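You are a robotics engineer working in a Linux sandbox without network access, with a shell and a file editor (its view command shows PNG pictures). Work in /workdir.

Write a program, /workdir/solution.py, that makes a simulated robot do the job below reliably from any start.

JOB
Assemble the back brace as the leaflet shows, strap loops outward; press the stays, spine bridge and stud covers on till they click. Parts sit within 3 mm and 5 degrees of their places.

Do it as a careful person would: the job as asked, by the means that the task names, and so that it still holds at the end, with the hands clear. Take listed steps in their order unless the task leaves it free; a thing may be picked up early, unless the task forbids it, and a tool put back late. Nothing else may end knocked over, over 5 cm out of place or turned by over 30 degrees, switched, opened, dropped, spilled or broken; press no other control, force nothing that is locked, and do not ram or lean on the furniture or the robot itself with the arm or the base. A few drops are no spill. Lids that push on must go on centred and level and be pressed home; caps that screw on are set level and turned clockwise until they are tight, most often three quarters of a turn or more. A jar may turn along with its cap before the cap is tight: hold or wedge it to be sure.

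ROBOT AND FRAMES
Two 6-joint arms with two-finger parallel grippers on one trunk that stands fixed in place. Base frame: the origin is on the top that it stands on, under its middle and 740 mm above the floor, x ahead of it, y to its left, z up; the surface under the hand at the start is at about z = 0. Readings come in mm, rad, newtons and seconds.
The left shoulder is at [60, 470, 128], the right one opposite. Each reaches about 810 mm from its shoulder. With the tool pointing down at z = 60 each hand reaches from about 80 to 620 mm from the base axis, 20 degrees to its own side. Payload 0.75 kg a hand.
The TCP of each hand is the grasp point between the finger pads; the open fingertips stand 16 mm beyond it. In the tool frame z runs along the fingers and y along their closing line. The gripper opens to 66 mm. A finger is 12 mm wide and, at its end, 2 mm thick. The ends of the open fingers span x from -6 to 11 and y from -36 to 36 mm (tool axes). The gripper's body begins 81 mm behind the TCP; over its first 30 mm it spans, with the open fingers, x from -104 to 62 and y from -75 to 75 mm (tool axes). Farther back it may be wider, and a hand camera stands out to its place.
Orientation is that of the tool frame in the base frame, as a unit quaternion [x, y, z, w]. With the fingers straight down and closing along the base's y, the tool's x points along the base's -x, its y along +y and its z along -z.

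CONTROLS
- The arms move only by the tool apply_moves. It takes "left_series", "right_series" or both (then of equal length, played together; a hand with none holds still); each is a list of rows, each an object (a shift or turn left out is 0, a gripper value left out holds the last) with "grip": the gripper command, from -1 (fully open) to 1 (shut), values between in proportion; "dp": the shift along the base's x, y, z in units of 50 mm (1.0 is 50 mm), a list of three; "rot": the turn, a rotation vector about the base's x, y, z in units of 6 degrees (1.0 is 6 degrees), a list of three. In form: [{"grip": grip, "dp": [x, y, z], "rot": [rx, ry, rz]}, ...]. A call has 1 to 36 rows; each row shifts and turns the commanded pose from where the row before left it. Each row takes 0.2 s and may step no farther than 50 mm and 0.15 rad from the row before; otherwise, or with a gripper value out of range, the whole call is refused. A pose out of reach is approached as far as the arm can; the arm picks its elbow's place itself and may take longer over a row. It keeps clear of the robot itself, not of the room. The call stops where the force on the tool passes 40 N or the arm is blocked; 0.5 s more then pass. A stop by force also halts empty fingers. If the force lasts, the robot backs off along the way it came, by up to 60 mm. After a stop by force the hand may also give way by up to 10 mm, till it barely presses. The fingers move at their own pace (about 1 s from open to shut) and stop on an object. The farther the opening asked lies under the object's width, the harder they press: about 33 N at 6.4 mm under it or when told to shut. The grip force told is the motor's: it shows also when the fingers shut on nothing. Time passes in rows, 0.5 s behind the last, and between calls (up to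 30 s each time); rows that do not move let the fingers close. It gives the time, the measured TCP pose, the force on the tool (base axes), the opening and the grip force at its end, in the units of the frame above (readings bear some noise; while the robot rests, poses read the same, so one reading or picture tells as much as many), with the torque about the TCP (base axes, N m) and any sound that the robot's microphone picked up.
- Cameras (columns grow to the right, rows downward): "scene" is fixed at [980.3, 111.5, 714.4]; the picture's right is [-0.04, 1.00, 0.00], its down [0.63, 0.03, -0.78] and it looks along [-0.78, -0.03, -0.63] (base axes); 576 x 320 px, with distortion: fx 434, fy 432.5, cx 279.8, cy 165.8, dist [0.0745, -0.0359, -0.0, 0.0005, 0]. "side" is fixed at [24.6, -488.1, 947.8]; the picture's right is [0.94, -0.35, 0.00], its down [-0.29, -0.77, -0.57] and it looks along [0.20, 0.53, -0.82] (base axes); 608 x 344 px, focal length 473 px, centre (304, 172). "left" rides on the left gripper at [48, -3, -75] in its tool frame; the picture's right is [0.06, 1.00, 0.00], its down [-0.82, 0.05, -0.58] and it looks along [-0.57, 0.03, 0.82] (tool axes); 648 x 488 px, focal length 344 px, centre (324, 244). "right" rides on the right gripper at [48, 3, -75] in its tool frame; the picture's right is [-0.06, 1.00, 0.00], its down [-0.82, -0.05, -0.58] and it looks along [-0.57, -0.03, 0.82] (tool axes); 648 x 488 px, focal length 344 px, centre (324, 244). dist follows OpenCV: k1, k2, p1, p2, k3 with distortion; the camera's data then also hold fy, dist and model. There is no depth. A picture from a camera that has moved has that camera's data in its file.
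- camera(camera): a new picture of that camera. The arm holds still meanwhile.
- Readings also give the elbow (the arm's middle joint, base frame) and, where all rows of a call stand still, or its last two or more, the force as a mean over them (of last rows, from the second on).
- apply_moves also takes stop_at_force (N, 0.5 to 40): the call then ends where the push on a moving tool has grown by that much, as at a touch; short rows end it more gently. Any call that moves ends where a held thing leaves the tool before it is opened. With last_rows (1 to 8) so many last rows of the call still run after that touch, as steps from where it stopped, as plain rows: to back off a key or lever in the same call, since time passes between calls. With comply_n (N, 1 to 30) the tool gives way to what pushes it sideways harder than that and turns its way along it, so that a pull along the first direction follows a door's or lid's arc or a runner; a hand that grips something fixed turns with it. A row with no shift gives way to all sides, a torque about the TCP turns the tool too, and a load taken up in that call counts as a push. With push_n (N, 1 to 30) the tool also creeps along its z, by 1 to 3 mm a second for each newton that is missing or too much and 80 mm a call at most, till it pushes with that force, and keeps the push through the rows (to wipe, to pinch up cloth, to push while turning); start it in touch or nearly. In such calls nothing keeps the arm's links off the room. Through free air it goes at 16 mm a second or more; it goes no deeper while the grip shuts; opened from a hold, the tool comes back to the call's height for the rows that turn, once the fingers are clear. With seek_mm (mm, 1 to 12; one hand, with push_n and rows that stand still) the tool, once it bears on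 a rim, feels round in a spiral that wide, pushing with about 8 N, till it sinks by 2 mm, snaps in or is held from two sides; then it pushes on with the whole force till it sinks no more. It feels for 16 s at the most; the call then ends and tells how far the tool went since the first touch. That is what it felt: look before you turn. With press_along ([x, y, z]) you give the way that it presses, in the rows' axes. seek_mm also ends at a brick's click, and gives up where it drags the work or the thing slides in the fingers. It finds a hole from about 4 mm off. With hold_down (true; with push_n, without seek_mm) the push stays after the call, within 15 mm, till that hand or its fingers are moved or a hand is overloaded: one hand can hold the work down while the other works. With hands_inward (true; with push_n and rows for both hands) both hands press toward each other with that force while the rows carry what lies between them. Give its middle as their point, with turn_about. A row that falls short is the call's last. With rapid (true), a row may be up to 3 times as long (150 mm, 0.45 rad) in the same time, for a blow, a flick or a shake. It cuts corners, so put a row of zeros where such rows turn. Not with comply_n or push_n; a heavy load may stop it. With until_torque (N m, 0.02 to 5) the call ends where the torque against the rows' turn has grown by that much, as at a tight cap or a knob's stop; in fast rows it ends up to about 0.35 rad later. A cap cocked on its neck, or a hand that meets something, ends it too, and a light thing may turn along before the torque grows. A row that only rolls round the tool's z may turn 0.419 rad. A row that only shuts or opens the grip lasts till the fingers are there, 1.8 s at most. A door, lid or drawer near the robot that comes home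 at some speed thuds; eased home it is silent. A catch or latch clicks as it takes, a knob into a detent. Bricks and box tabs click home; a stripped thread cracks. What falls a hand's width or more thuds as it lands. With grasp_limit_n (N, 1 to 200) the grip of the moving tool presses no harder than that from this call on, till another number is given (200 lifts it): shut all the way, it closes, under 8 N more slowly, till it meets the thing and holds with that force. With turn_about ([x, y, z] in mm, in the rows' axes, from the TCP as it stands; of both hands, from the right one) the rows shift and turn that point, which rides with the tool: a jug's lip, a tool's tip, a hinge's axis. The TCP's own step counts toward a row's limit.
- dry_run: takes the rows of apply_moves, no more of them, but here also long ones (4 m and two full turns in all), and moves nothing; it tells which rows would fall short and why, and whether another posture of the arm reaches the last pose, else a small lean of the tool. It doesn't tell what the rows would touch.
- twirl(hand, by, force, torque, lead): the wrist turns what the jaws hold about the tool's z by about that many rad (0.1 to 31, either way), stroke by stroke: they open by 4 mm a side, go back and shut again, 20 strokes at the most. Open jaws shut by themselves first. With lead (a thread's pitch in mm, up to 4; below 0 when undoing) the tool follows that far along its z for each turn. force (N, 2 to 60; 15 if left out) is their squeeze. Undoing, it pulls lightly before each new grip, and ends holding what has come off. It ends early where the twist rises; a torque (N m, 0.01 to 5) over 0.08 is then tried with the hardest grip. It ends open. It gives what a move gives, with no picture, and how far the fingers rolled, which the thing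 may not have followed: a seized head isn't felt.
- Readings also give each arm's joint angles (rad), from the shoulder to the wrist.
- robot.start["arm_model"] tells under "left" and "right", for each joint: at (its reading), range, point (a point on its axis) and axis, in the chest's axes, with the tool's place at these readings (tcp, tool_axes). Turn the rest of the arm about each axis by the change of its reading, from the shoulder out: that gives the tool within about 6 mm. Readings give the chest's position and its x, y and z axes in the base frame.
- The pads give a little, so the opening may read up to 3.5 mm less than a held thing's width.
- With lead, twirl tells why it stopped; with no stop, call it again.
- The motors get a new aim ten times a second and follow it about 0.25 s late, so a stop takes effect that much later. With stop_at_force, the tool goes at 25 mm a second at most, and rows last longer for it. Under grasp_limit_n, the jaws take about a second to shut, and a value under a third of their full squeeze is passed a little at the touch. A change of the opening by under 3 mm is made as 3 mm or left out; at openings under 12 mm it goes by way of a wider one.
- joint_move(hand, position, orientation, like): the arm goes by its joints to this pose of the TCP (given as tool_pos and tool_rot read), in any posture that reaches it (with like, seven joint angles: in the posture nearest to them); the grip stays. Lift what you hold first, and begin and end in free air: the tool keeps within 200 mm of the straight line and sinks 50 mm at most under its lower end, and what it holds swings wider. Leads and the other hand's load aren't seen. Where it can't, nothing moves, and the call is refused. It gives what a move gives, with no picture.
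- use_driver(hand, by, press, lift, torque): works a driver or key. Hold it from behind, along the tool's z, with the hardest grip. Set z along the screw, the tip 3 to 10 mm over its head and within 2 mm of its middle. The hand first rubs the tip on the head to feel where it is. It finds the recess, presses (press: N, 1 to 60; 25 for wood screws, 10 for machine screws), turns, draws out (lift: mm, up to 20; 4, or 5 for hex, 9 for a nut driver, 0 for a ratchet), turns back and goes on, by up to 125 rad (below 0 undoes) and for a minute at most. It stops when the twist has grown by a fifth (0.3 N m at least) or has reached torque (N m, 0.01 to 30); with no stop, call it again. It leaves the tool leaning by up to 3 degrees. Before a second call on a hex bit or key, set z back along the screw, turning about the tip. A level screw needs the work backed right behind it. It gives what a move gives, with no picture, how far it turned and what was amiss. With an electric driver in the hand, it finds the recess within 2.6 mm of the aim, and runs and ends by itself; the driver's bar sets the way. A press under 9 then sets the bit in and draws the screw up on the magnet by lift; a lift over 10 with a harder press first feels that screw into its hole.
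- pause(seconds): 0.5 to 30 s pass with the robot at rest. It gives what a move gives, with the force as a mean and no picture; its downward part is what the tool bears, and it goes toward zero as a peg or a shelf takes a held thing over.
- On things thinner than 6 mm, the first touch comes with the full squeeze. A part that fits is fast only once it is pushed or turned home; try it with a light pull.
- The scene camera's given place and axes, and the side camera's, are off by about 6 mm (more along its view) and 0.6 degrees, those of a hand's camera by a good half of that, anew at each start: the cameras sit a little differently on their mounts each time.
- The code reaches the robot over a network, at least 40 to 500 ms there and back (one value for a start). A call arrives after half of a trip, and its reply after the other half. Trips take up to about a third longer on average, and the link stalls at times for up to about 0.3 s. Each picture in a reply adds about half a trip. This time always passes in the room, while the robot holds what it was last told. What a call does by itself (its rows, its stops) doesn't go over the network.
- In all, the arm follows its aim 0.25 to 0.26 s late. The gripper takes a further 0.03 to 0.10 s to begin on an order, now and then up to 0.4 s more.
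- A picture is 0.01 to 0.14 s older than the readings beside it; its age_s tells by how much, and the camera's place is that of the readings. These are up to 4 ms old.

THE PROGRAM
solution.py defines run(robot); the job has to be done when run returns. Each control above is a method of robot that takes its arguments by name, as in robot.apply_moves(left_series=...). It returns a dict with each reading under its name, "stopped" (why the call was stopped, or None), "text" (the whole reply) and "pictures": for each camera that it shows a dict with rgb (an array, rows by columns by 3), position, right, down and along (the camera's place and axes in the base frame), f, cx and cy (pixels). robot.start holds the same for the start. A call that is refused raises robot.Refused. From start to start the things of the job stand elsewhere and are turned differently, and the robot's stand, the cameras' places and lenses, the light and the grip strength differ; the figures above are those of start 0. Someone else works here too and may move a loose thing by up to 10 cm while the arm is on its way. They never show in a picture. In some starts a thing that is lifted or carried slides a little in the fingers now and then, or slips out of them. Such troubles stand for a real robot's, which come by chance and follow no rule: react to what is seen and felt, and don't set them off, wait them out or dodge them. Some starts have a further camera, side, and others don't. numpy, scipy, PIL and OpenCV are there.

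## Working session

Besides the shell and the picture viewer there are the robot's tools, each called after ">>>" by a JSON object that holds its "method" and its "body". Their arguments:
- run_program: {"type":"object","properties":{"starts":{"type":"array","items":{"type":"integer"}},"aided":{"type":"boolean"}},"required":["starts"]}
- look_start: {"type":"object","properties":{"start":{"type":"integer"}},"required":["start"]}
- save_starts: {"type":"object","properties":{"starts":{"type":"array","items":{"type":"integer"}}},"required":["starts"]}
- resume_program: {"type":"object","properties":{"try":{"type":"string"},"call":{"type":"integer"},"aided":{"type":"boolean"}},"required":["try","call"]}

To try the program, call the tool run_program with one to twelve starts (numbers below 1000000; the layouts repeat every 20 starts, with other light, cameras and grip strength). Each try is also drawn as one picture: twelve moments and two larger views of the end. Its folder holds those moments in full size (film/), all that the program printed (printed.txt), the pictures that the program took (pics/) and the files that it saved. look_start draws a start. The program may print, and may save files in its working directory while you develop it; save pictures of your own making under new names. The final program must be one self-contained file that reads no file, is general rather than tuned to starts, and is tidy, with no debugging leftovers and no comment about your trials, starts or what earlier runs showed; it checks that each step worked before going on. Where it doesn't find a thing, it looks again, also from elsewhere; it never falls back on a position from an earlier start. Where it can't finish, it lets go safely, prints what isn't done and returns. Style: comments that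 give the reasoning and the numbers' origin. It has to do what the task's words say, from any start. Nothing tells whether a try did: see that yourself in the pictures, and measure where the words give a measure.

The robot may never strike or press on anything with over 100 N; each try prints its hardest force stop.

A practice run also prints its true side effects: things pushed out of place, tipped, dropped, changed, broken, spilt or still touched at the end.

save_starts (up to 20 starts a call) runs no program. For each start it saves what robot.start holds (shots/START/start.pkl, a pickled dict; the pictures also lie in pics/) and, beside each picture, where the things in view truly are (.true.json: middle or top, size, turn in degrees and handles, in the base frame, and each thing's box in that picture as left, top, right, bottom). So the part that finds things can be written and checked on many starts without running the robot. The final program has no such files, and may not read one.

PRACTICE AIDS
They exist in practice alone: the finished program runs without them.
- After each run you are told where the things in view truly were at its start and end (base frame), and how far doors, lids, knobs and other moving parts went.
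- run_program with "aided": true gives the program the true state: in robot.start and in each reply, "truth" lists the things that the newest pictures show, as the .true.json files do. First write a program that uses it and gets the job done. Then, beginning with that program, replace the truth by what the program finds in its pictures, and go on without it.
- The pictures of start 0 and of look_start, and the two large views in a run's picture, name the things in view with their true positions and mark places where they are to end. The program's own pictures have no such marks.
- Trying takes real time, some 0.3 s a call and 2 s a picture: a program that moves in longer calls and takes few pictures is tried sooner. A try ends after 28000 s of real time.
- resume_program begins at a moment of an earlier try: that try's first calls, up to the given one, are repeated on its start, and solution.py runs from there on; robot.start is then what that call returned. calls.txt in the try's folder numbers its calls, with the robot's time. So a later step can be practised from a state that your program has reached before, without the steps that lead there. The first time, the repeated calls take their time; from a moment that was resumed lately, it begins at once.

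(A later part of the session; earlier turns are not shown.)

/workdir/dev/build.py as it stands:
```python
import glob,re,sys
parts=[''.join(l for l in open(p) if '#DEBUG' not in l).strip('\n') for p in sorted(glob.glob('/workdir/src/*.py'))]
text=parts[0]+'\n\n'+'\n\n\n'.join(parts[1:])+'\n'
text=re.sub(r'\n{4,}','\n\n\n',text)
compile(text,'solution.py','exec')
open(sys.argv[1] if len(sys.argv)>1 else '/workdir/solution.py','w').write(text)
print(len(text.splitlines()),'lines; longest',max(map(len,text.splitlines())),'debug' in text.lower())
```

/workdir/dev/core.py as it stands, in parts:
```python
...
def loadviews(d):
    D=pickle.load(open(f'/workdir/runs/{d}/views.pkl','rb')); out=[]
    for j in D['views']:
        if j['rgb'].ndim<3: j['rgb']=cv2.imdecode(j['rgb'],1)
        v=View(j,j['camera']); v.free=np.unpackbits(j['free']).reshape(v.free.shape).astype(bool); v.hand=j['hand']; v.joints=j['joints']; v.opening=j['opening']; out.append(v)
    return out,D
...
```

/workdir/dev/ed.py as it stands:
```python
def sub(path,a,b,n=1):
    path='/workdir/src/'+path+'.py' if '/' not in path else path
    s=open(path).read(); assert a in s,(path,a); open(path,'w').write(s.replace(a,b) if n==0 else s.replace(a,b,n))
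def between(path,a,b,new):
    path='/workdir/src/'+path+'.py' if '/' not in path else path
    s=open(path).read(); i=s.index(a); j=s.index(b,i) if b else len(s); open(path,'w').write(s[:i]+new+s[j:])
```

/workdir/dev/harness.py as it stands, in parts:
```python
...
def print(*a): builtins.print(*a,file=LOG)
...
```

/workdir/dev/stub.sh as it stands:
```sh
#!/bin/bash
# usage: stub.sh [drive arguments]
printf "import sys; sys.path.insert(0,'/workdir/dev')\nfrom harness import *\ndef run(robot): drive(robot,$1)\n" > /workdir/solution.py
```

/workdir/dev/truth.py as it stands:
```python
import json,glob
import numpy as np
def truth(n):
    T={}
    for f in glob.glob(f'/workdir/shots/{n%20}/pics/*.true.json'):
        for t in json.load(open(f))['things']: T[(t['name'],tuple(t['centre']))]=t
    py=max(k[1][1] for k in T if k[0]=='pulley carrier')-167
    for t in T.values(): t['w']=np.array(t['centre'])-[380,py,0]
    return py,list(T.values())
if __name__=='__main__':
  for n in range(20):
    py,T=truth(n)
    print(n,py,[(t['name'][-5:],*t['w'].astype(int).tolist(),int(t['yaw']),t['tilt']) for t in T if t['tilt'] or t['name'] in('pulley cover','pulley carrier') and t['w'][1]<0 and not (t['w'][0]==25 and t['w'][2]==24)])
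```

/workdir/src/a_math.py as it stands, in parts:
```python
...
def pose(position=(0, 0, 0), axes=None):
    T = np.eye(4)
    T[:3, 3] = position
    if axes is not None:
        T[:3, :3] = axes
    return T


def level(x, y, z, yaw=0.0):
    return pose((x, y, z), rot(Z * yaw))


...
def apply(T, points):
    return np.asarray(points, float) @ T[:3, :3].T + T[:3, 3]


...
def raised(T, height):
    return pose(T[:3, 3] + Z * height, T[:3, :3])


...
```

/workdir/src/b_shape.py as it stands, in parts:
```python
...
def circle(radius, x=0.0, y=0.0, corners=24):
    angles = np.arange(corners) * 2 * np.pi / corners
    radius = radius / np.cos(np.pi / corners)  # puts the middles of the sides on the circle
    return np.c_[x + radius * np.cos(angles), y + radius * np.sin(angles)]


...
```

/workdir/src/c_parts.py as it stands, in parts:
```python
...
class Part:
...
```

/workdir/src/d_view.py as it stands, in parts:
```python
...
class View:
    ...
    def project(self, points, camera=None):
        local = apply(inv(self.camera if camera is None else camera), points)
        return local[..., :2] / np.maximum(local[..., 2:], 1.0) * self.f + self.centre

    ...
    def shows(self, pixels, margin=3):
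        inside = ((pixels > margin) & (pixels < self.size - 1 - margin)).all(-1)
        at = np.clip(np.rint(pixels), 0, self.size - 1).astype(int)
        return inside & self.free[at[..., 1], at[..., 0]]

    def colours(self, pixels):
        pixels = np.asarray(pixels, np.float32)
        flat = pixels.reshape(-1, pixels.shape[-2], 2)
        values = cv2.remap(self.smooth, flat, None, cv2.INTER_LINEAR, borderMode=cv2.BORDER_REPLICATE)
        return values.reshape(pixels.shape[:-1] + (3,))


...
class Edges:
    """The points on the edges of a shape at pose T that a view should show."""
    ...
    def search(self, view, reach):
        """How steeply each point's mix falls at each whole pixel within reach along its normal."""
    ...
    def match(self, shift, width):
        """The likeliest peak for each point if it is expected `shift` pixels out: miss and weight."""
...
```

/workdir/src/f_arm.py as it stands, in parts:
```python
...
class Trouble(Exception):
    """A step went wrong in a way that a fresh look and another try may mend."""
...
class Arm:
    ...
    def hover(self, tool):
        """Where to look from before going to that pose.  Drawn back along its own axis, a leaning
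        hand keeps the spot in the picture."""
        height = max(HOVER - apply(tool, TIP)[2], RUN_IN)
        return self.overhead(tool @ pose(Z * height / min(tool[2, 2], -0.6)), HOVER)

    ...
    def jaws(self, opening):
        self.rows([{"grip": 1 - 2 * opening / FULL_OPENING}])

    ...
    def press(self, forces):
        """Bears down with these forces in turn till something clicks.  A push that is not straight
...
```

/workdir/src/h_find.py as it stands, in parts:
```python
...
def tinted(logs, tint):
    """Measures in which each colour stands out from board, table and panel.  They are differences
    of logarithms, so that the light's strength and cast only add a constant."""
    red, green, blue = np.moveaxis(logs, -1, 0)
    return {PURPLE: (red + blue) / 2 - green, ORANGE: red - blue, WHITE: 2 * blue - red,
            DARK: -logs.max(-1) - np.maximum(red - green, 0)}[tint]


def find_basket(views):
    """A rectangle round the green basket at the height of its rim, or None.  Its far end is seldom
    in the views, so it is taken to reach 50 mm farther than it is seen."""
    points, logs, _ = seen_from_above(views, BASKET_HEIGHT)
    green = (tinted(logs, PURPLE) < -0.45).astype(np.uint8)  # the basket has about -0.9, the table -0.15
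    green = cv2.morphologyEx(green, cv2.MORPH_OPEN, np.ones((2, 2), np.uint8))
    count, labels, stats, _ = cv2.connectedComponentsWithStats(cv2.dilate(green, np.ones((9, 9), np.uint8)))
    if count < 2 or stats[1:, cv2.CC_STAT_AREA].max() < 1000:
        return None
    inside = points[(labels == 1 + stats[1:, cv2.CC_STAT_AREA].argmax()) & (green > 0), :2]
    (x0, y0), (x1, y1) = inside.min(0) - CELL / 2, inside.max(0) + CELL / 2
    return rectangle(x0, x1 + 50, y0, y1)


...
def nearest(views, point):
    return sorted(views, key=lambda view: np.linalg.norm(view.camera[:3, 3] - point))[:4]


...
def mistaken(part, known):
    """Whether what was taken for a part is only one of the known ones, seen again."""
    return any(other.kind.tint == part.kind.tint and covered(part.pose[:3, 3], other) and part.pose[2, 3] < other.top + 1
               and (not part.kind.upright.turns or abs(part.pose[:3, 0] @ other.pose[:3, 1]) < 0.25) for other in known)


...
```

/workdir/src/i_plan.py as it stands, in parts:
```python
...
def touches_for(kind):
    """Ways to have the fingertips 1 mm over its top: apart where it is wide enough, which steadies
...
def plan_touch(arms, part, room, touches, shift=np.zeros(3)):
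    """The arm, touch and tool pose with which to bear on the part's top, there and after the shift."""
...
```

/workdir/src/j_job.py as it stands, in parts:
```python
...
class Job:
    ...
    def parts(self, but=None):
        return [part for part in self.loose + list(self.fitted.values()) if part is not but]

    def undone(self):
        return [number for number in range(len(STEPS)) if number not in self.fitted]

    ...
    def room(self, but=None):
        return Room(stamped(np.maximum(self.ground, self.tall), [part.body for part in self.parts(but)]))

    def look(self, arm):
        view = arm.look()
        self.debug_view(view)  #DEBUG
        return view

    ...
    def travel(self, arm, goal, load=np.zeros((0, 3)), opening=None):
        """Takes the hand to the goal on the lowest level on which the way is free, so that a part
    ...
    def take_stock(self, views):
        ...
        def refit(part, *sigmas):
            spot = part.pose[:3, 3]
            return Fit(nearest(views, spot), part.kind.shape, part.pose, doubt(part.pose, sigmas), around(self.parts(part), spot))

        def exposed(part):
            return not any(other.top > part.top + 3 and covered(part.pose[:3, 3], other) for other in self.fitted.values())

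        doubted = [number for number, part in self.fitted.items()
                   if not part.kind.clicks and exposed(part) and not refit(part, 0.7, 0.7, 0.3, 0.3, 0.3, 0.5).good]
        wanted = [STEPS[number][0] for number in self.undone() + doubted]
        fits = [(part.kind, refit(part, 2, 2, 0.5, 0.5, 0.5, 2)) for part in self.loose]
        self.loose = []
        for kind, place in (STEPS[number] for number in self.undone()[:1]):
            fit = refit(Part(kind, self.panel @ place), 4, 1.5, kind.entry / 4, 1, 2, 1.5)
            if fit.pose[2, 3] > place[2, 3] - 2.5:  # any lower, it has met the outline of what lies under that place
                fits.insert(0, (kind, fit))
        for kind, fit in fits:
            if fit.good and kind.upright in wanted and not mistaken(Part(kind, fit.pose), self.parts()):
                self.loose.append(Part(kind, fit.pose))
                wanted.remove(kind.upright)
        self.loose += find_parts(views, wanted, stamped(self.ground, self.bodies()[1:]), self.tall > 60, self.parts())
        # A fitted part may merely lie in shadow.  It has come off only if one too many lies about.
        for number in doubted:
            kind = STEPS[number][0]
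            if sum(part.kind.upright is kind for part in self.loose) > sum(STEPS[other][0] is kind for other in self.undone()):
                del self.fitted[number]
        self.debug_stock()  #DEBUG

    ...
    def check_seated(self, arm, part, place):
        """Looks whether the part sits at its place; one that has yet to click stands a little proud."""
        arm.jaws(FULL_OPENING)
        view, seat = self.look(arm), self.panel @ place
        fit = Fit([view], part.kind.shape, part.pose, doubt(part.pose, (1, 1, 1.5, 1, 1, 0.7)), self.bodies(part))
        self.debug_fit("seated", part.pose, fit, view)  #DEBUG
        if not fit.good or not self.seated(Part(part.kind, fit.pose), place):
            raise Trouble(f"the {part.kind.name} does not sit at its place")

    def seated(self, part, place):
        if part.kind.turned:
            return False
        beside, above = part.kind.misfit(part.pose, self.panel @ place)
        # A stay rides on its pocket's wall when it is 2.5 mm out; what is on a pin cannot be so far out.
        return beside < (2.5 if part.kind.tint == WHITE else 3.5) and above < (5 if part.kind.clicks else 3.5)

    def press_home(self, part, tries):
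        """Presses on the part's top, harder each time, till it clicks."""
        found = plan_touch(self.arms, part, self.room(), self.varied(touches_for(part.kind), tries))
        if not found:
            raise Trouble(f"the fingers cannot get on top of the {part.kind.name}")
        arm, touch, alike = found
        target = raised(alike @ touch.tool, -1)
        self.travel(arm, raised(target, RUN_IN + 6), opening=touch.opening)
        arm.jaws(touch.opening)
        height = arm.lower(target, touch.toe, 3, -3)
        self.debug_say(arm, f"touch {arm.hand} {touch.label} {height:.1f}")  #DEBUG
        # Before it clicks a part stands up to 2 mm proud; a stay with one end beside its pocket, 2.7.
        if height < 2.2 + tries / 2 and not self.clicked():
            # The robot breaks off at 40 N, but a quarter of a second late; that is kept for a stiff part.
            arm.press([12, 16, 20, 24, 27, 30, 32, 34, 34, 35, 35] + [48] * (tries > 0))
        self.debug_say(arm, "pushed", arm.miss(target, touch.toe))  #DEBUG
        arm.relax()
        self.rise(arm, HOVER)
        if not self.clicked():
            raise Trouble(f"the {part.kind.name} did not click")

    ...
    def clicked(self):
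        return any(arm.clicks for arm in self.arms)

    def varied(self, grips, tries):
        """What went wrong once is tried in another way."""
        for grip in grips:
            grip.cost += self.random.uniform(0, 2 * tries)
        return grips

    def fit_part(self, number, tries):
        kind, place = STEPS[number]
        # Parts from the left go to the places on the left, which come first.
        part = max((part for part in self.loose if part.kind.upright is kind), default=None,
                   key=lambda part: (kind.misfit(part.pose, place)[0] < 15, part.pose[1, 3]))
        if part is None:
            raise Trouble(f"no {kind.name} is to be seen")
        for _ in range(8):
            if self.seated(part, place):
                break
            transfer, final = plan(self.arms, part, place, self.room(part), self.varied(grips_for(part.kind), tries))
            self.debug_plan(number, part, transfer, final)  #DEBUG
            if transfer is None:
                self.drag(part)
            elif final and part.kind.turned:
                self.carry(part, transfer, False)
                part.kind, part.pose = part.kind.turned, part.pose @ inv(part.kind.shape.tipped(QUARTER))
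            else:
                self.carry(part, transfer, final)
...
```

```bash
cd /workdir; cat runs/028_start3/log.txt | cut -c1-420 | grep -v "^   panel\|^Step 19: the left"
```

```text
18 stud cover [-230.  179.    0.] ('left', (0, 3.0, 0, 10), 3.4, True)
   lying #0 65 0.97 1.0 [ 0.4  0.1  0.1 -0.  -0.  -0.8] z 0.1
Step 19: the stud cover lies otherwise than it seemed to.
   stock 1 of 1 [('sver', -56, -92, 33, 2)]
   touch left (0, 12.5, 0, -10) -4.9 @995 z 39.4 F [ 0. -2.  2.] w 0.0    [[1.8,1.1,-3.2],[2.2,-0.2,-0.4],[2.1,0.0,1.8],[1.9,1.9,2.2],[2.3,1.9,4.9]]
   stock 1 of 1 [('sver', -57, -90, 33, 1)]
   touch left (0, 12.5, 0, 0) -3.6 @1045 z 39.9 F [ 0. -0.  2.] w 0.0    [[1.0,4.0,10.0,-0.0,-0.3,0.5],[2.0,2.0,17.0,0.1,-0.4,0.6],[4.0,-1.0,21.0,0.1,-0.7,0.9],[3.0,4.0,21.0,0.2,-0.8,1.0],[4.0,1.0,30.0,0.4,-0.9,1.2],[5.0,1.0,29.0,0.5,-0.9,1.2],[0.0,9.0,30.0,0.6,-1.0,1.1],[4.0,3.0,36.0,0.7,-0.9,1.2],[0.0,11.0,31.0,0.8,-0.8,1.2],[-0.4,0.9,-4.6],[-0.1,-0.1,-1.8],[0.4,-0.8,0.4],[0.1,-0.5,1.8],[-0.0,-0.0,3.6]]
   stock 1 of 1 [('sver', -56, -92, 32, 1)]
   touch left (0, 12.5, 0, 18) -3.7 @1097 z 41.3 F [-0. -0.  2.] w 0.0    [[-2.0,1.0,10.0,0.2,-0.5,1.5],[-2.0,4.0,16.0,0.2,-0.5,1.5],[-2.0,3.0,20.0,0.1,-0.6,1.5],[-0.0,2.0,24.0,0.1,-0.6,1.6],[-2.0,4.0,27.0,-0.0,-0.5,1.6],[0.0,-1.0,31.0,-0.2,-0.4,1.6],[-4.0,7.0,28.0,-0.2,-0.4,1.6],[0.0,0.0,38.0,-0.6,-0.4,1.5],[-4.0,5.0,31.0,-0.6,-0.3,1.5],[2.0,-4.0,38.0,-0.7,-0.2,1.6],[-4.0,8.0,30.0,-0.8,-0.2,1.5],[-0.4,0.2,-3.0],[0.3
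   stock 1 of 1 [('sver**', -229, 179, 0, 0)]
18 stud cover** [-229.  179.   -0.] ('left', (0, 2.0, 0, 50), 10.3, True)
   lying #41 68 0.81 0.68 [-0.3 -0.3  0.1  0.  -0.  -0. ] z 0.0
   down @1146 z 6.0 F [-1.  0.  3.] w 29.8 [ 0.2 -0.8 -0.1]   [[1.0,-3.0,10.0,0.3,-0.4,1.2],[2.0,-4.0,13.0,0.5,-0.6,1.3],[2.0,-4.0,20.0,0.5,-1.0,1.4],[1.0,-4.0,22.0,0.4,-1.2,1.2],[2.0,-4.0,25.0,0.5,-1.5,1.3],[3.0,-5.0,31.0,0.5,-2.1,1.6],[1.0,1.0,31.0,0.5,-2.3,1.6],[2.0,-3.0,34.0,0.5,-2.4,1.6],[-3.0,6.0,36.0,0.5,-2.4,1.7],[-3.0,5.0,35.0,0.5,-2.4,1.7],[-3.0,8.0,36.0,0.5,-2.4,1.8]]
   shut @1147 z 5.8 F [1. 0. 2.] w 15.7    
   lowered -0.0 @1158 z 18.3 F [ 1. -0.  1.] w 15.7    [[-0.2,-0.4,-1.5],[-0.5,0.3,0.0]]
18 stud cover* [-150.  180.    9.] ('left', (0, 3.5, 0, 0), 5.7, False)
   lying #42 47 0.83 0.71 [ 1.6 -0.1  0.  -0.   0.1  0. ] z 9.0
   down @1171 z 12.4 F [ 1. -0.  2.] w 29.7 [ 0.  -0.2  0.1]   
   shut @1172 z 11.2 F [ 1. -0.  1.] w 16.5    
   lowered 0.1 @1183 z 11.3 F [ 2. -1.  7.] w 16.5    [[-0.6,0.3,-1.5],[-0.4,-0.0,-0.1]]
18 stud cover* [-126.   96.    9.] ('left', (0, 3.5, 180, -35), 13.6, True)
   lying #43 44 0.91 0.88 [-0.6 -0.  -0.   0.   0.1 -0.1] z 9.0
   down @1196 z 14.1 F [1. 0. 0.] w 30.0 [ 1.3 -0.5  1.3]   
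   shut @1197 z 13.6 F [-0.  0.  2.] w 16.5    
   travel 125 False @1197 z 13.6 F [-0.  0.  2.] w 16.5    
   lowered -0.1 @1208 z 16.3 F [-2.  4.  8.] w 16.5    [[0.0,-0.2,-1.1],[0.0,0.1,0.1]]
18 stud cover [-102.  168.    9.] ('left', (0, 3.0, 0, 0), 5.9, True)
   lying #44 68 0.97 1.0 [ 0.3 -0.4 -0.   0.   0.  -0. ] z 9.0
   down @1221 z 11.8 F [ 1. -0.  3.] w 29.9 [-0.2  0.5  0.1]   
   shut @1222 z 11.4 F [ 2. -1.  5.] w 16.5    
   held #45 39 0.85 0.76 [-0.2 -0.1 -0.3  0.   0.4  0. ] z 66.8
   lowered 0.2 @1235 z 34.9 F [-2.  2.  1.] w 16.5    [[0.9,-1.4,-6.2],[0.9,-1.1,-4.9],[0.4,-0.5,-1.3],[0.1,0.2,-0.2]]
   seated #46 73 0.71 0.33 [ 0.1 -0.4  0.2  0.  -0.2 -0. ] z 32.2
   touch left (0, 12.5, 0, 18) 0.9 @1254 z 46.0 F [-0.  2. 11.] w 0.0    [[1.2,0.7,-4.9],[1.1,0.7,-3.1],[1.3,0.6,-1.3],[1.3,0.7,-1.2],[1.0,1.0,-1.1],[0.4,1.5,-0.9]]
   pushed @1261 z 44.6 F [-2.  3. 32.] w 0.0 [ 1.2 -0.1  0.3]  snap [[1.0,-2.0,9.0,0.9,-1.8,0.2],[1.0,-3.0,14.0,1.0,-2.3,0.5],[0.0,-2.0,20.0,1.0,-2.1,0.8],[0.0,-0.0,21.0,1.0,-1.9,0.8],[0.0,1.0,26.0,1.0,-2.0,0.9],[0.0,-1.0,29.0,0.9,-2.0,1.0],[-2.0,3.0,32.0,0.8,-1.5,1.4]]
The brace is assembled.
done 19 cpu 16 MB 245
```

```bash
cd /workdir; cat > dev/tcol.py <<'E'
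import sys,time,collections; sys.path.insert(0,'/workdir/dev')
from exp import *
KN={k.name:k for k,_ in STEPS}
def measure(views,kind,T,others=()):
    vals=[]
    for v in views:
        e=Edges(v,kind.shape,T,others); m=e.mix==kind.tint
        if m.any():
            ref=np.median(np.log(v.smooth[::8,::8][v.free[::8,::8]]+8),0)
            vals.append(np.log(v.colours((e.pixel-2*e.normal)[m])+8))
    if not vals: return None
    L=np.vstack(vals); r,g,b=L.T
    return np.median(np.c_[(r+b)/2-g,r-b,L.min(1),L.max(1)],0)
R=collections.defaultdict(list)
for d in sys.argv[1:]:
    vs,D=loadviews(d); S=[i for i,j in enumerate(D['views']) if j.get('survey')]
    for g in range(0,len(S),10):
        if S[g:g+10][-1]+1>=len(vs) or g>10: break
        B=D['views'][S[g:g+10][-1]+1]['bodies']
        for n,T in B:
            m=measure(nearest([vs[i] for i in S[g:g+10]],T[:3,3]),KN[n],T,[(KN[a].shape,b) for a,b in B if b is not T and np.linalg.norm(b[:3,3]-T[:3,3])<150])
            if m is not None: R[n].append(m)
            if n=='stud cover' and T[2,3]>30 and d=='028_start3' or n=='pulley cover' and T[2,3]<7 and abs(T[1,3]-90)<5: print(d,n,T[:3,3],m)
    if d=='022_start0' or d=='027_start1':
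        for name,T in (('board',level(-120,-60,9)),('table',level(-250,80,0)),('panel',level(80,0,13))): print(name,measure(nearest([vs[i] for i in S[:10]],T[:3,3]),PULLEY,T))
for n,v in R.items(): v=np.array(v); print(n,len(v),'min',v.min(0),'p5',np.percentile(v,5,axis=0),'p95',np.percentile(v,95,axis=0),'max',v.max(0))
E
python dev/tcol.py 028_start3 027_start1 027_start11 027_start3 023_start5 024_start14 023_start10 022_start0
```

```text
028_start3 stud cover [-59.1  -91.47  32.  ] [0.55 0.22 4.69 5.35]
028_start3 stud cover [60.98 89.9  32.  ] [0.23 0.23 4.13 4.48]
028_start3 stud cover [-58.83  89.56  32.  ] [0.17 0.19 4.32 4.49]
028_start3 stud cover [ 60.9  -91.79  32.  ] [0.38 0.26 4.1  4.64]
028_start3 stud cover [-59.1  -91.47  32.  ] [0.51 0.22 4.64 5.32]
028_start3 stud cover [60.98 89.9  32.  ] [0.1  0.16 4.39 4.6 ]
028_start3 stud cover [-58.83  89.56  32.  ] [0.25 0.19 4.31 4.63]
028_start3 stud cover [ 60.9  -91.79  32.  ] [0.1  0.27 4.51 4.74]
027_start1 pulley cover [ 1.34 92.47  5.94] [-0.02  0.17  4.24  4.51]
board [-0.07  0.47  4.82  5.29]
table [-0.14  0.13  4.88  5.08]
panel [-0.02  0.09  4.98  5.07]
board [-0.08  0.46  4.91  5.4 ]
table [-0.13  0.22  4.91  5.16]
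panel [-0.01  0.19  4.98  5.14]
stud cover 56 min [-0.14  0.12  3.49  3.66] p5 [-0.12  0.14  3.58  3.76] p95 [0.28 0.42 4.42 4.67] max [0.55 0.45 4.69 5.35]
long stay 28 min [-0.04  0.    5.29  5.38] p5 [-0.03  0.01  5.31  5.4 ] p95 [-0.    0.11  5.57  5.57] max [-0.    0.14  5.57  5.57]
short stay 28 min [-0.04  0.01  5.25  5.36] p5 [-0.02  0.01  5.29  5.38] p95 [-0.    0.11  5.56  5.57] max [-0.    0.14  5.56  5.57]
spine bridge 14 min [0.44 0.16 4.13 4.86] p5 [0.44 0.18 4.17 4.87] p95 [0.62 0.29 4.71 5.32] max [0.63 0.32 4.74 5.33]
pulley carrier 28 min [-0.02  0.15  4.02  4.35] p5 [-0.02  0.16  4.08  4.37] p95 [0.02 0.27 4.67 4.91] max [0.03 0.31 4.72 4.94]
pulley 82 min [-0.26  0.25  3.75  4.67] p5 [-0.23  0.31  3.88  4.86] p95 [0.61 1.3  4.81 5.55] max [0.67 1.35 4.94 5.56]
pulley cover 28 min [-0.02  0.17  4.24  4.51] p5 [0.22 0.17 4.45 4.95] p95 [0.5  0.26 4.85 5.3 ] max [0.54 0.27 4.87 5.37]
```

```bash
cd /workdir; python - <<'E'
s=open('dev/tcol.py').read()
a=s.index('def measure'); b=s.index('R=collections')
s=s[:a]+'''def measure(views,kind,T,others=()):
    ring=apply(T,np.c_[circle(0.36)*kind.size[:2],np.full(24,kind.size[2])]); vals=[]
    for v in views:
        px=v.project(ring); ok=v.shows(px)
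        if ok.any(): vals.append(tinted(np.log(v.colours(px[ok])+8),kind.tint)-np.median(tinted(np.log(v.smooth[::8,::8]+8),kind.tint)[v.free[::8,::8]]))
    return np.median(np.concatenate(vals)) if vals else None
'''+s[b:]
s=s.replace("print(name,measure(nearest([vs[i] for i in S[:10]],T[:3,3]),PULLEY,T))","print(name,[round(float(measure(nearest([vs[i] for i in S[:10]],T[:3,3]),k,T)),2) for k in (PULLEY,CAP,COVER,SHORT_STAY,CARRIER)])").replace("level(80,0,13))","level(0,48,13)),('panel2',level(0,-90,13))").replace("v=np.array(v);","v=np.array(v)[:,None];")
open('dev/tcol.py','w').write(s)
E
python dev/tcol.py 028_start3 027_start1 027_start11 027_start3 023_start5 024_start14 023_start10 022_start0
```

```text
028_start3 stud cover [-59.1  -91.47  32.  ] -0.49510455
028_start3 stud cover [60.98 89.9  32.  ] 0.25095367
028_start3 stud cover [-58.83  89.56  32.  ] 0.476326
028_start3 stud cover [ 60.9  -91.79  32.  ] 0.45996308
028_start3 stud cover [-59.1  -91.47  32.  ] -0.30560184
028_start3 stud cover [60.98 89.9  32.  ] 0.4538288
028_start3 stud cover [-58.83  89.56  32.  ] 0.6245396
028_start3 stud cover [ 60.9  -91.79  32.  ] 0.4284234
027_start1 pulley cover [ 1.34 92.47  5.94] 0.06736612
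board [0.3, -0.25, 0.05, -0.1, -0.14]
table [-0.02, 0.09, -0.06, 0.16, 0.08]
panel [-0.07, -0.0, 0.06, 0.43, 0.02]
panel2 [-0.09, -0.02, 0.06, 0.42, 0.01]
board [0.27, -0.25, 0.02, -0.14, -0.18]
table [-0.04, 0.12, -0.05, 0.23, 0.09]
panel [-0.07, -0.05, 0.06, 0.38, 0.01]
panel2 [-0.07, -0.03, 0.07, 0.38, -0.01]
stud cover 56 min [-0.5] p5 [0.38] p95 [1.36] max [1.51]
long stay 28 min [0.46] p5 [0.47] p95 [0.77] max [0.8]
short stay 28 min [0.4] p5 [0.44] p95 [0.76] max [0.8]
spine bridge 14 min [0.63] p5 [0.63] p95 [0.8] max [0.81]
pulley carrier 28 min [-0.53] p5 [-0.41] p95 [0.71] max [0.73]
pulley 83 min [-0.03] p5 [-0.01] p95 [1.34] max [1.45]
pulley cover 28 min [0.07] p5 [0.33] p95 [0.62] max [0.66]
```

```bash
cd /workdir/dev && python - <<'E'
from ed import *
sub('h_find','''def find_basket(views):''','''def coloured(views, part):
    """Whether the part's top has its colour, since mere edges may be those of what lies under its
    place.  Parts stand out from a picture's median by 0.3 to 1.4."""
    ring = apply(part.pose, np.c_[circle(0.36) * part.kind.size[:2], np.full(24, part.kind.size[2])])
    values = []
    for view in views:
        pixels = view.project(ring)
        usual = np.median(tinted(np.log(view.smooth[::8, ::8] + 8), part.kind.tint)[view.free[::8, ::8]])
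        values += list(tinted(np.log(view.colours(pixels) + 8), part.kind.tint)[view.shows(pixels)] - usual)
    return bool(values) and np.median(values) > 0.2


def find_basket(views):''')
between('j_job','''        for kind, place in (STEPS[number] for number in self.undone()[:1]):''','''        self.loose += find_parts''','''        for kind, place in (STEPS[number] for number in self.undone()[:1]):
            fits.insert(0, (kind, refit(Part(kind, self.panel @ place), 4, 1.5, kind.entry / 4, 1, 2, 1.5)))
        for part in (Part(kind, fit.pose) for kind, fit in fits if fit.good):
            if part.kind.upright in wanted and coloured(nearest(views, part.pose[:3, 3]), part) and not mistaken(part, self.parts()):
                self.loose.append(part)
                wanted.remove(part.kind.upright)
''')
between('j_job','''        # Before it clicks a part stands''','''        self.debug_say(arm, "pushed"''','''        # Before it clicks a part stands up to 2 mm proud; a stay with one end beside its pocket, 2.7.
        if -2.4 < height < 2.2 + tries / 2 and not self.clicked():
            # The robot breaks off at 40 N, but a quarter of a second late; that is kept for a stiff part.
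            arm.press([12, 16, 20, 24, 27, 30, 32, 34, 34, 35, 35] + [48] * (tries > 0))
''')
sub('j_job','''        arm.jaws(FULL_OPENING)
        view, seat = self.look(arm), self.panel @ place
''','''        arm.jaws(FULL_OPENING)
        view = self.look(arm)
''')
between('j_job','''    def press_home(self, part, tries):''','''        target = raised(alike @ touch.tool, -1)''','''    def touch_for(self, part, tries):
        found = plan_touch(self.arms, part, self.room(), self.varied(touches_for(part.kind), tries))
        if not found:
            raise Trouble(f"the fingers cannot get on top of the {part.kind.name}")
        return found

    def press_home(self, part, tries):
        """Presses on the part's top, harder each time, till it clicks."""
        arm, touch, alike = self.touch_for(part, tries)
''')
sub('j_job','''        for _ in range(8):
            if self.seated(part, place):
                break
''','''        if self.seated(part, place):  # so says the survey, from afar
            arm, touch, alike = self.touch_for(part, tries)
            self.travel(arm, arm.hover(alike @ touch.tool))
            self.check_seated(arm, part, place)
        for _ in range(8):
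            if self.seated(part, place):
                break
''')
E
sed -n '/def check_seated/,/def touch_for/p' ../src/j_job.py
```

```text
    def check_seated(self, arm, part, place):
        """Looks whether the part sits at its place; one that has yet to click stands a little proud."""
        arm.jaws(FULL_OPENING)
        view = self.look(arm)
        fit = Fit([view], part.kind.shape, part.pose, doubt(part.pose, (1, 1, 1.5, 1, 1, 0.7)), self.bodies(part))
        self.debug_fit("seated", part.pose, fit, view)  #DEBUG
        if not fit.good or not self.seated(Part(part.kind, fit.pose), place):
            raise Trouble(f"the {part.kind.name} does not sit at its place")

    def seated(self, part, place):
        if part.kind.turned:
            return False
        beside, above = part.kind.misfit(part.pose, self.panel @ place)
        # A stay rides on its pocket's wall when it is 2.5 mm out; what is on a pin cannot be so far out.
        return beside < (2.5 if part.kind.tint == WHITE else 3.5) and above < (5 if part.kind.clicks else 3.5)

    def touch_for(self, part, tries):
```

```bash
cd /workdir; dev/stub.sh; python dev/build.py /tmp/sol.py; timeout 500 python dev/tplan.py 3 11 13 2>&1 | tail -3; df -h /workdir | tail -1
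```

```text
1994 lines; longest 158 False
3 105.0 8 cov:r(-25,5,0)3>-258,-96>l(0,5,0)3 cov:DRAG[ -15. -373.]0(0, 15.0, 90, 0)[15. 26.]r(-53,8.5,10)8
11 5.0 7 cov:r(0,5,0)3>-234,0>l(0,5,0)3 cov:r(0,5,0)3
13 55.0 7 pul:l(0,4,-18)12 cov:r(0,5,0)3>-246,-48>l(0,5,0)3 cov:r(53,5,0)5
/dev/vda        252G  3.6G   78G   5% /
```

>>> {"method": "run_program", "body": {"starts": [11,2,4,5], "aided": true}}

```text
start 11: the program ran to its end; ended at 1515 s after 966 calls; force stops 0; side effects: none; picture: runs/029_start11/film.png
truly, at the start (base frame, mm): pulley carrier middle [405.0, -178.0, 24.0], turned -90.0 degrees; lace pulley middle [259.0, -229.0, 13.0], turned 110.0 degrees; lace pulley middle [157.0, -197.0, 4.0], turned -102.0 degrees; lace pulley middle [180.0, -101.0, 10.0], turned -48.0 degrees; pulley cover middle [442.0, -262.0, 16.0], turned -90.0 degrees; pulley carrier middle [405.0, 172.0, 24.0], turned -90.0 degrees; lace pulley middle [227.0, -99.0, 13.0], turned -7.0 degrees; lace pulley middle [225.0, -277.0, 13.0], turned 100.0 degrees; lace pulley middle [142.0, -279.0, 4.0], turned 99.0 degrees; pulley cover middle [405.0, -340.0, 24.0], turned -90.0 degrees; short stay middle [405.0, 326.0, 21.0], turned -90.0 degrees; long stay middle [405.0, 370.0, 21.0], turned -90.0 degrees; long stay middle [405.0, 282.0, 21.0], turned -90.0 degrees; short stay middle [405.0, 238.0, 21.0], turned -90.0 degrees; stud cover middle [150.0, 147.0, 6.0], turned 116.0 degrees; stud cover middle [227.0, 158.0, 15.0], turned 162.0 degrees
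truly, at the end (base frame, mm): pulley carrier middle [381.0, -93.0, 20.0], turned -90.0 degrees; lace pulley middle [412.0, -85.0, 22.0], turned 95.0 degrees; lace pulley middle [350.0, 95.0, 22.0], turned -27.0 degrees; lace pulley middle [381.0, 94.0, 22.0], turned 74.0 degrees; pulley cover middle [381.0, 95.0, 25.0], turned -90.0 degrees; pulley carrier middle [381.0, 103.0, 20.0], turned 90.0 degrees; lace pulley middle [412.0, 95.0, 22.0], turned 23.0 degrees; lace pulley middle [381.0, -86.0, 22.0], turned 85.0 degrees; lace pulley middle [350.0, -86.0, 22.0], turned 70.0 degrees; pulley cover middle [381.0, -85.0, 25.0], turned -90.0 degrees; short stay middle [381.0, 52.0, 17.0], turned -90.0 degrees; long stay middle [381.0, 20.0, 17.0], turned -90.0 degrees; long stay middle [381.0, -12.0, 17.0], turned -90.0 degrees; short stay middle [381.0, -44.0, 17.0], turned -90.0 degrees; stud cover middle [321.0, -86.0, 38.0], turned 102.0 degrees; stud cover middle [441.0, -85.0, 38.0], turned 161.0 degrees
Step 14: the fingers met something on the way down to the pulley cover.
The brace is assembled.
done 19 cpu 54 MB 343

start 2: the program ran to its end; ended at 1380 s after 970 calls; force stops 0; side effects: none; picture: runs/029_start2/film.png
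truly, at the start (base frame, mm): pulley carrier middle [405.0, -128.0, 24.0], turned -90.0 degrees; lace pulley middle [150.0, -113.0, 4.0], turned -44.0 degrees; lace pulley middle [150.0, -230.0, 4.0], turned 155.0 degrees; lace pulley middle [238.0, -31.0, 13.0], turned -169.0 degrees; pulley cover middle [405.0, -215.0, 24.0], turned -90.0 degrees; pulley carrier middle [405.0, 222.0, 24.0], turned -90.0 degrees; lace pulley middle [169.0, -190.0, 4.0], turned 111.0 degrees; lace pulley middle [146.0, -3.0, 4.0], turned 22.0 degrees; lace pulley middle [121.0, -64.0, 4.0], turned -47.0 degrees; pulley cover middle [405.0, -290.0, 24.0], turned -90.0 degrees; short stay middle [405.0, 376.0, 21.0], turned -90.0 degrees; long stay middle [405.0, 420.0, 21.0], turned -90.0 degrees; long stay middle [405.0, 332.0, 21.0], turned -90.0 degrees; short stay middle [405.0, 288.0, 21.0], turned -90.0 degrees; stud cover middle [282.0, 298.0, 15.0], turned -56.0 degrees; stud cover middle [176.0, 275.0, 6.0], turned -73.0 degrees
truly, at the end (base frame, mm): pulley carrier middle [380.0, -44.0, 20.0], turned -90.0 degrees; lace pulley middle [412.0, -36.0, 22.0], turned -74.0 degrees; lace pulley middle [349.0, -36.0, 22.0], turned 111.0 degrees; lace pulley middle [382.0, 143.0, 22.0], turned -137.0 degrees; pulley cover middle [381.0, 144.0, 25.0], turned 90.0 degrees; pulley carrier middle [381.0, 152.0, 20.0], turned 90.0 degrees; lace pulley middle [381.0, -36.0, 22.0], turned 136.0 degrees; lace pulley middle [413.0, 144.0, 22.0], turned 66.0 degrees; lace pulley middle [350.0, 143.0, 22.0], turned -29.0 degrees; pulley cover middle [381.0, -35.0, 25.0], turned -90.0 degrees; short stay middle [381.0, 102.0, 17.0], turned -90.0 degrees; long stay middle [381.0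, 70.0, 17.0], turned -90.0 degrees; long stay middle [381.0, 38.0, 17.0], turned -90.0 degrees; short stay middle [381.0, 6.0, 17.0], turned -90.0 degrees; stud cover middle [321.0, 144.0, 38.0], turned -56.0 degrees; stud cover middle [441.0, -36.0, 38.0], turned -147.0 degrees
Step 10: the pulley is not between the fingers.
The brace is assembled.
done 19 cpu 50 MB 324

start 4: the program ran to its end; ended at 1533 s after 988 calls; force stops 0; side effects: none; picture: runs/029_start4/film.png
truly, at the start (base frame, mm): pulley carrier middle [405.0, -228.0, 24.0], turned -90.0 degrees; lace pulley middle [114.0, -104.0, 4.0], turned -58.0 degrees; lace pulley middle [270.0, -227.0, 13.0], turned -70.0 degrees; lace pulley middle [251.0, -342.0, 13.0], turned -47.0 degrees; pulley cover middle [425.0, -296.0, 20.0], turned 96.0 degrees; pulley carrier middle [405.0, 122.0, 24.0], turned -90.0 degrees; lace pulley middle [145.0, -163.0, 4.0], turned 121.0 degrees; lace pulley middle [149.0, -331.0, 4.0], turned -116.0 degrees; lace pulley middle [158.0, -251.0, 4.0], turned 166.0 degrees; pulley cover middle [506.0, -371.0, 17.0], turned 98.0 degrees; short stay middle [405.0, 276.0, 21.0], turned -90.0 degrees; long stay middle [405.0, 320.0, 21.0], turned -90.0 degrees; long stay middle [405.0, 232.0, 21.0], turned -90.0 degrees; short stay middle [405.0, 188.0, 21.0], turned -90.0 degrees; stud cover middle [248.0, 90.0, 15.0], turned 31.0 degrees; stud cover middle [148.0, 289.0, 6.0], turned -34.0 degrees
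truly, at the end (base frame, mm): pulley carrier middle [382.0, -142.0, 20.0], turned -90.0 degrees; lace pulley middle [413.0, 45.0, 22.0], turned -12.0 degrees; lace pulley middle [351.0, -134.0, 22.0], turned -47.0 degrees; pulley cover middle [382.0, 46.0, 25.0], turned 90.0 degrees; pulley carrier middle [382.0, 53.0, 20.0], turned 90.0 degrees; lace pulley middle [382.0, 46.0, 22.0], turned 150.0 degrees; lace pulley middle [382.0, -135.0, 22.0], turned -147.0 degrees; lace pulley middle [413.0, -135.0, 22.0], turned 135.0 degrees; pulley cover middle [382.0, -135.0, 25.0], turned 90.0 degrees; short stay middle [381.0, 4.0, 17.0], turned -90.0 degrees; long stay middle [381.0, -28.0, 17.0], turned -90.0 degrees; long stay middle [381.0, -60.0, 17.0], turned 90.0 degrees; short stay middle [381.0, -92.0, 17.0], turned 90.0 degrees; stud cover middle [321.0, -134.0, 38.0], turned 11.0 degrees; stud cover middle [441.0, 46.0, 38.0], turned -93.0 degrees; stud cover middle [441.0, -134.0, 38.0], turned 99.0 degrees
The brace is assembled.
done 19 cpu 46 MB 322

start 5: the program ran to its end; ended at 1278 s after 891 calls; force stops 0; side effects: none; picture: runs/029_start5/film.png
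truly, at the start (base frame, mm): pulley carrier middle [326.0, -71.0, 23.0], turned -97.0 degrees; lace pulley middle [201.0, -14.0, 13.0], turned 119.0 degrees; lace pulley middle [91.0, 43.0, 4.0], turned 105.0 degrees; lace pulley middle [201.0, -94.0, 13.0], turned 160.0 degrees; pulley cover middle [449.0, -144.0, 16.0], turned -88.0 degrees; pulley carrier middle [405.0, 272.0, 24.0], turned -90.0 degrees; lace pulley middle [154.0, -175.0, 4.0], turned 104.0 degrees; lace pulley middle [77.0, 122.0, 4.0], turned 178.0 degrees; lace pulley middle [76.0, 2.0, 4.0], turned -15.0 degrees; pulley cover middle [353.0, -220.0, 16.0], turned 79.0 degrees; short stay middle [405.0, 426.0, 21.0], turned -90.0 degrees; long stay middle [405.0, 470.0, 21.0], turned -90.0 degrees; long stay middle [405.0, 382.0, 21.0], turned -90.0 degrees; short stay middle [405.0, 338.0, 21.0], turned -90.0 degrees; stud cover middle [294.0, 489.0, 15.0], turned -40.0 degrees; stud cover middle [256.0, 406.0, 15.0], turned 77.0 degrees
truly, at the end (base frame, mm): pulley carrier middle [380.0, 6.0, 20.0], turned -90.0 degrees; lace pulley middle [411.0, 14.0, 22.0], turned 147.0 degrees; lace pulley middle [380.0, 194.0, 22.0], turned 90.0 degrees; lace pulley middle [380.0, 14.0, 22.0], turned 173.0 degrees; pulley cover middle [380.0, 194.0, 25.0], turned 90.0 degrees; pulley carrier middle [380.0, 202.0, 20.0], turned 90.0 degrees; lace pulley middle [349.0, 14.0, 22.0], turned 74.0 degrees; lace pulley middle [411.0, 194.0, 22.0], turned -121.0 degrees; lace pulley middle [349.0, 194.0, 22.0], turned 1.0 degrees; pulley cover middle [380.0, 15.0, 25.0], turned 90.0 degrees; short stay middle [380.0, 152.0, 17.0], turned -90.0 degrees; long stay middle [380.0, 120.0, 17.0], turned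 -90.0 degrees; long stay middle [380.0, 88.0, 17.0], turned -90.0 degrees; short stay middle [380.0, 56.0, 17.0], turned -90.0 degrees; stud cover middle [440.0, 194.0, 38.0], turned -70.0 degrees; stud cover middle [441.0, 14.0, 38.0], turned -28.0 degrees
The brace is assembled.
done 19 cpu 46 MB 318
```

```bash
cd /workdir; cat > dev/digest.py <<'E'
import sys,re,glob
import numpy as np
for pat in sys.argv[1:]:
  for d in sorted(glob.glob(f'/workdir/runs/{pat}*')):
    out=[]; step='?'; clicks=[]; prev=''
    for l in open(d+'/log.txt'):
        l=l.rstrip(); w=l.split()
        if re.match(r'\d+ ',l):
            step=w[0]; m=re.search(r"\), ([\d.]+), (True|False)",l)
            if m and float(m[1])>9.5 or '*' in l or 'None' in l: out.append(f'[{l[:70]}]')
        elif w[0]=='Step': out.append('!'+l[5:60])
        elif w[0] in('lying','seated','held'):
            s=float(w[3]); v=np.array(re.search(r'\[(.*?)\]',l)[1].split(),float)
            if s<(0.72 if w[0]!='held' else 0.6) or np.abs(v[:3]).max()>2.5 or np.abs(v[3:]).max()>3: out.append(f'{step}:{w[0]}{w[1]} {s} {v.round(1).tolist()}'.replace(', ',','))
        elif w[0]=='down':
            v=np.array(re.findall(r'\[(.*?)\]',l)[1].split(),float)
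            if np.abs(v).max()>1.7: out.append(f'{step}:down{w[1]}{v.tolist()}'.replace(', ',','))
        elif w[0]=='lowered':
            if float(w[1])>2: out.append(f'{step}:low {w[1]}')
        elif w[0]=='travel' and (w[1]!='80' or w[2]=='True'): out.append(f'{step}:tr{w[1]}{w[2][0]}')
        elif w[0]=='pushed':
            clicks.append(re.search(r'F \[.*?(\d+)\.\]',l)[1]+('' if 'snap' in l else '?'))
        elif w[0]=='stock' and w[1]!=w[3]: out.append('STOCK '+w[1]+'/'+w[3])
    print(d.split('/')[-1],'clicks',' '.join(clicks),'|',' '.join(out))
E
python dev/digest.py 029; grep -B3 -A3 "^Step" runs/029_start11/log.txt runs/029_start2/log.txt | cut -c1-260
```

```text
029_start11 clicks 34 32 37 31 14 31 24 26 26 | 8:down@451[-0.0,-2.0,0.9] 13:down@631[-0.7,-0.1,-7.7] !14: the fingers met something on the way down to the pu 15:held#93 0.67 [-0.7,0.0,-2.5,0.0,3.6,-0.0] 16:seated#97 0.71 [0.3,0.0,0.6,-0.1,0.2,-0.0]
029_start2 clicks 13 37 21 32 21 25 17 35 18 | 2:low 2.1 7:down@403[0.5,-2.5,0.1] 9:down@464[0.6,-2.9,0.5] !10: the pulley is not between the fingers. 9:down@500[2.4,-2.5,1.1] 11:down@566[0.1,2.2,-0.6] 11:low 7.6 11:held#70 0.8 [-0.6,-0.0,0.2,0.0,3.5,-0.0] 13:down@690[2.2,-0.7,-0.5] 14:tr125F [17 stud cover [-204.  220.   -0.] ('left', (0, 3.0, 0, 34), 10.4, True]
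029_start4 clicks 14 21 27 26 26 7 27 25 22 | 1:low 3.1 4:low 9.2 6:low 2.9 14:lying#82 1.0 [-2.8,-0.4,2.2,-0.8,0.5,-0.1] 14:tr180F 17:down@878[-1.9,1.5,-0.1] 18:low 6.1
029_start5 clicks 18 12 14 8 20 31 26 22 8 | 9:down@447[0.7,-2.8,1.3] 11:down@509[1.8,-2.7,1.2] 15:held#82 0.74 [-0.2,-0.3,-0.9,0.2,5.8,-0.0]
runs/029_start11/log.txt-13 pulley cover [  63. -267.    7.] ('right', (0, 5.0, 0, 0), 3.0, False)
runs/029_start11/log.txt-   lying #73 185 0.99 1.0 [-1.7 -0.   1.7  0.2 -0.1 -0. ] z 8.8
runs/029_start11/log.txt-   down @631 z 21.6 F [-7. -5. 24.] w 46.8 [-0.7 -0.1 -7.7]   
runs/029_start11/log.txt:Step 14: the fingers met something on the way down to the pulley cover.
runs/029_start11/log.txt-   stock 6 of 6 [('sver', -153, 153, 8, 0), ('sver', -105, 269, 9, 0), ('sver', -238, 196, 0, 0), ('pver', 26, -345, 16, 1), ('sver', -229, 142, 0, 0), ('pver', 47, -240, 8, 0)]
runs/029_start11/log.txt-13 pulley cover [  47. -240.    8.] ('right', (25, 5.0, 0, 18), 4.7, False)
runs/029_start11/log.txt-   lying #84 154 1.0 1.0 [-0.5 -0.2  0.1 -0.2  0.2  0. ] z 8.5
--
runs/029_start2/log.txt-   lying #51 64 0.95 0.95 [-0.1 -0.3 -0.1 -0.1  0.1 -0. ] z -0.2
runs/029_start2/log.txt-   down @464 z 2.1 F [-1.  7.  0.] w 33.6 [ 0.6 -2.9  0.5]   
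runs/029_start2/log.txt-   shut @465 z 2.1 F [-0.  6. -0.] w 0.0    
runs/029_start2/log.txt:Step 10: the pulley is not between the fingers.
runs/029_start2/log.txt-   stock 10 of 10 [('pley', -231, -168, 0, 0), ('pley', -231, -285, 0, 0), ('pley', -211, -245, 0, 0), ('sver', -142, 331, 9, 0), ('sver', -98, 243, 8, 0), ('sver', -183, 149, 9, 0), ('sver', -204, 220, 0, 0), ('pver', 25, -271, 16, 0),
runs/029_start2/log.txt-9 pulley [-303.  -52.   -0.] ('left', (0, 2.0, 0, -18), 5.5, True)
runs/029_start2/log.txt-   lying #62 54 1.0 1.0 [-0.1 -0.6  0.2 -0.1 -0.   0. ] z -0.0
```

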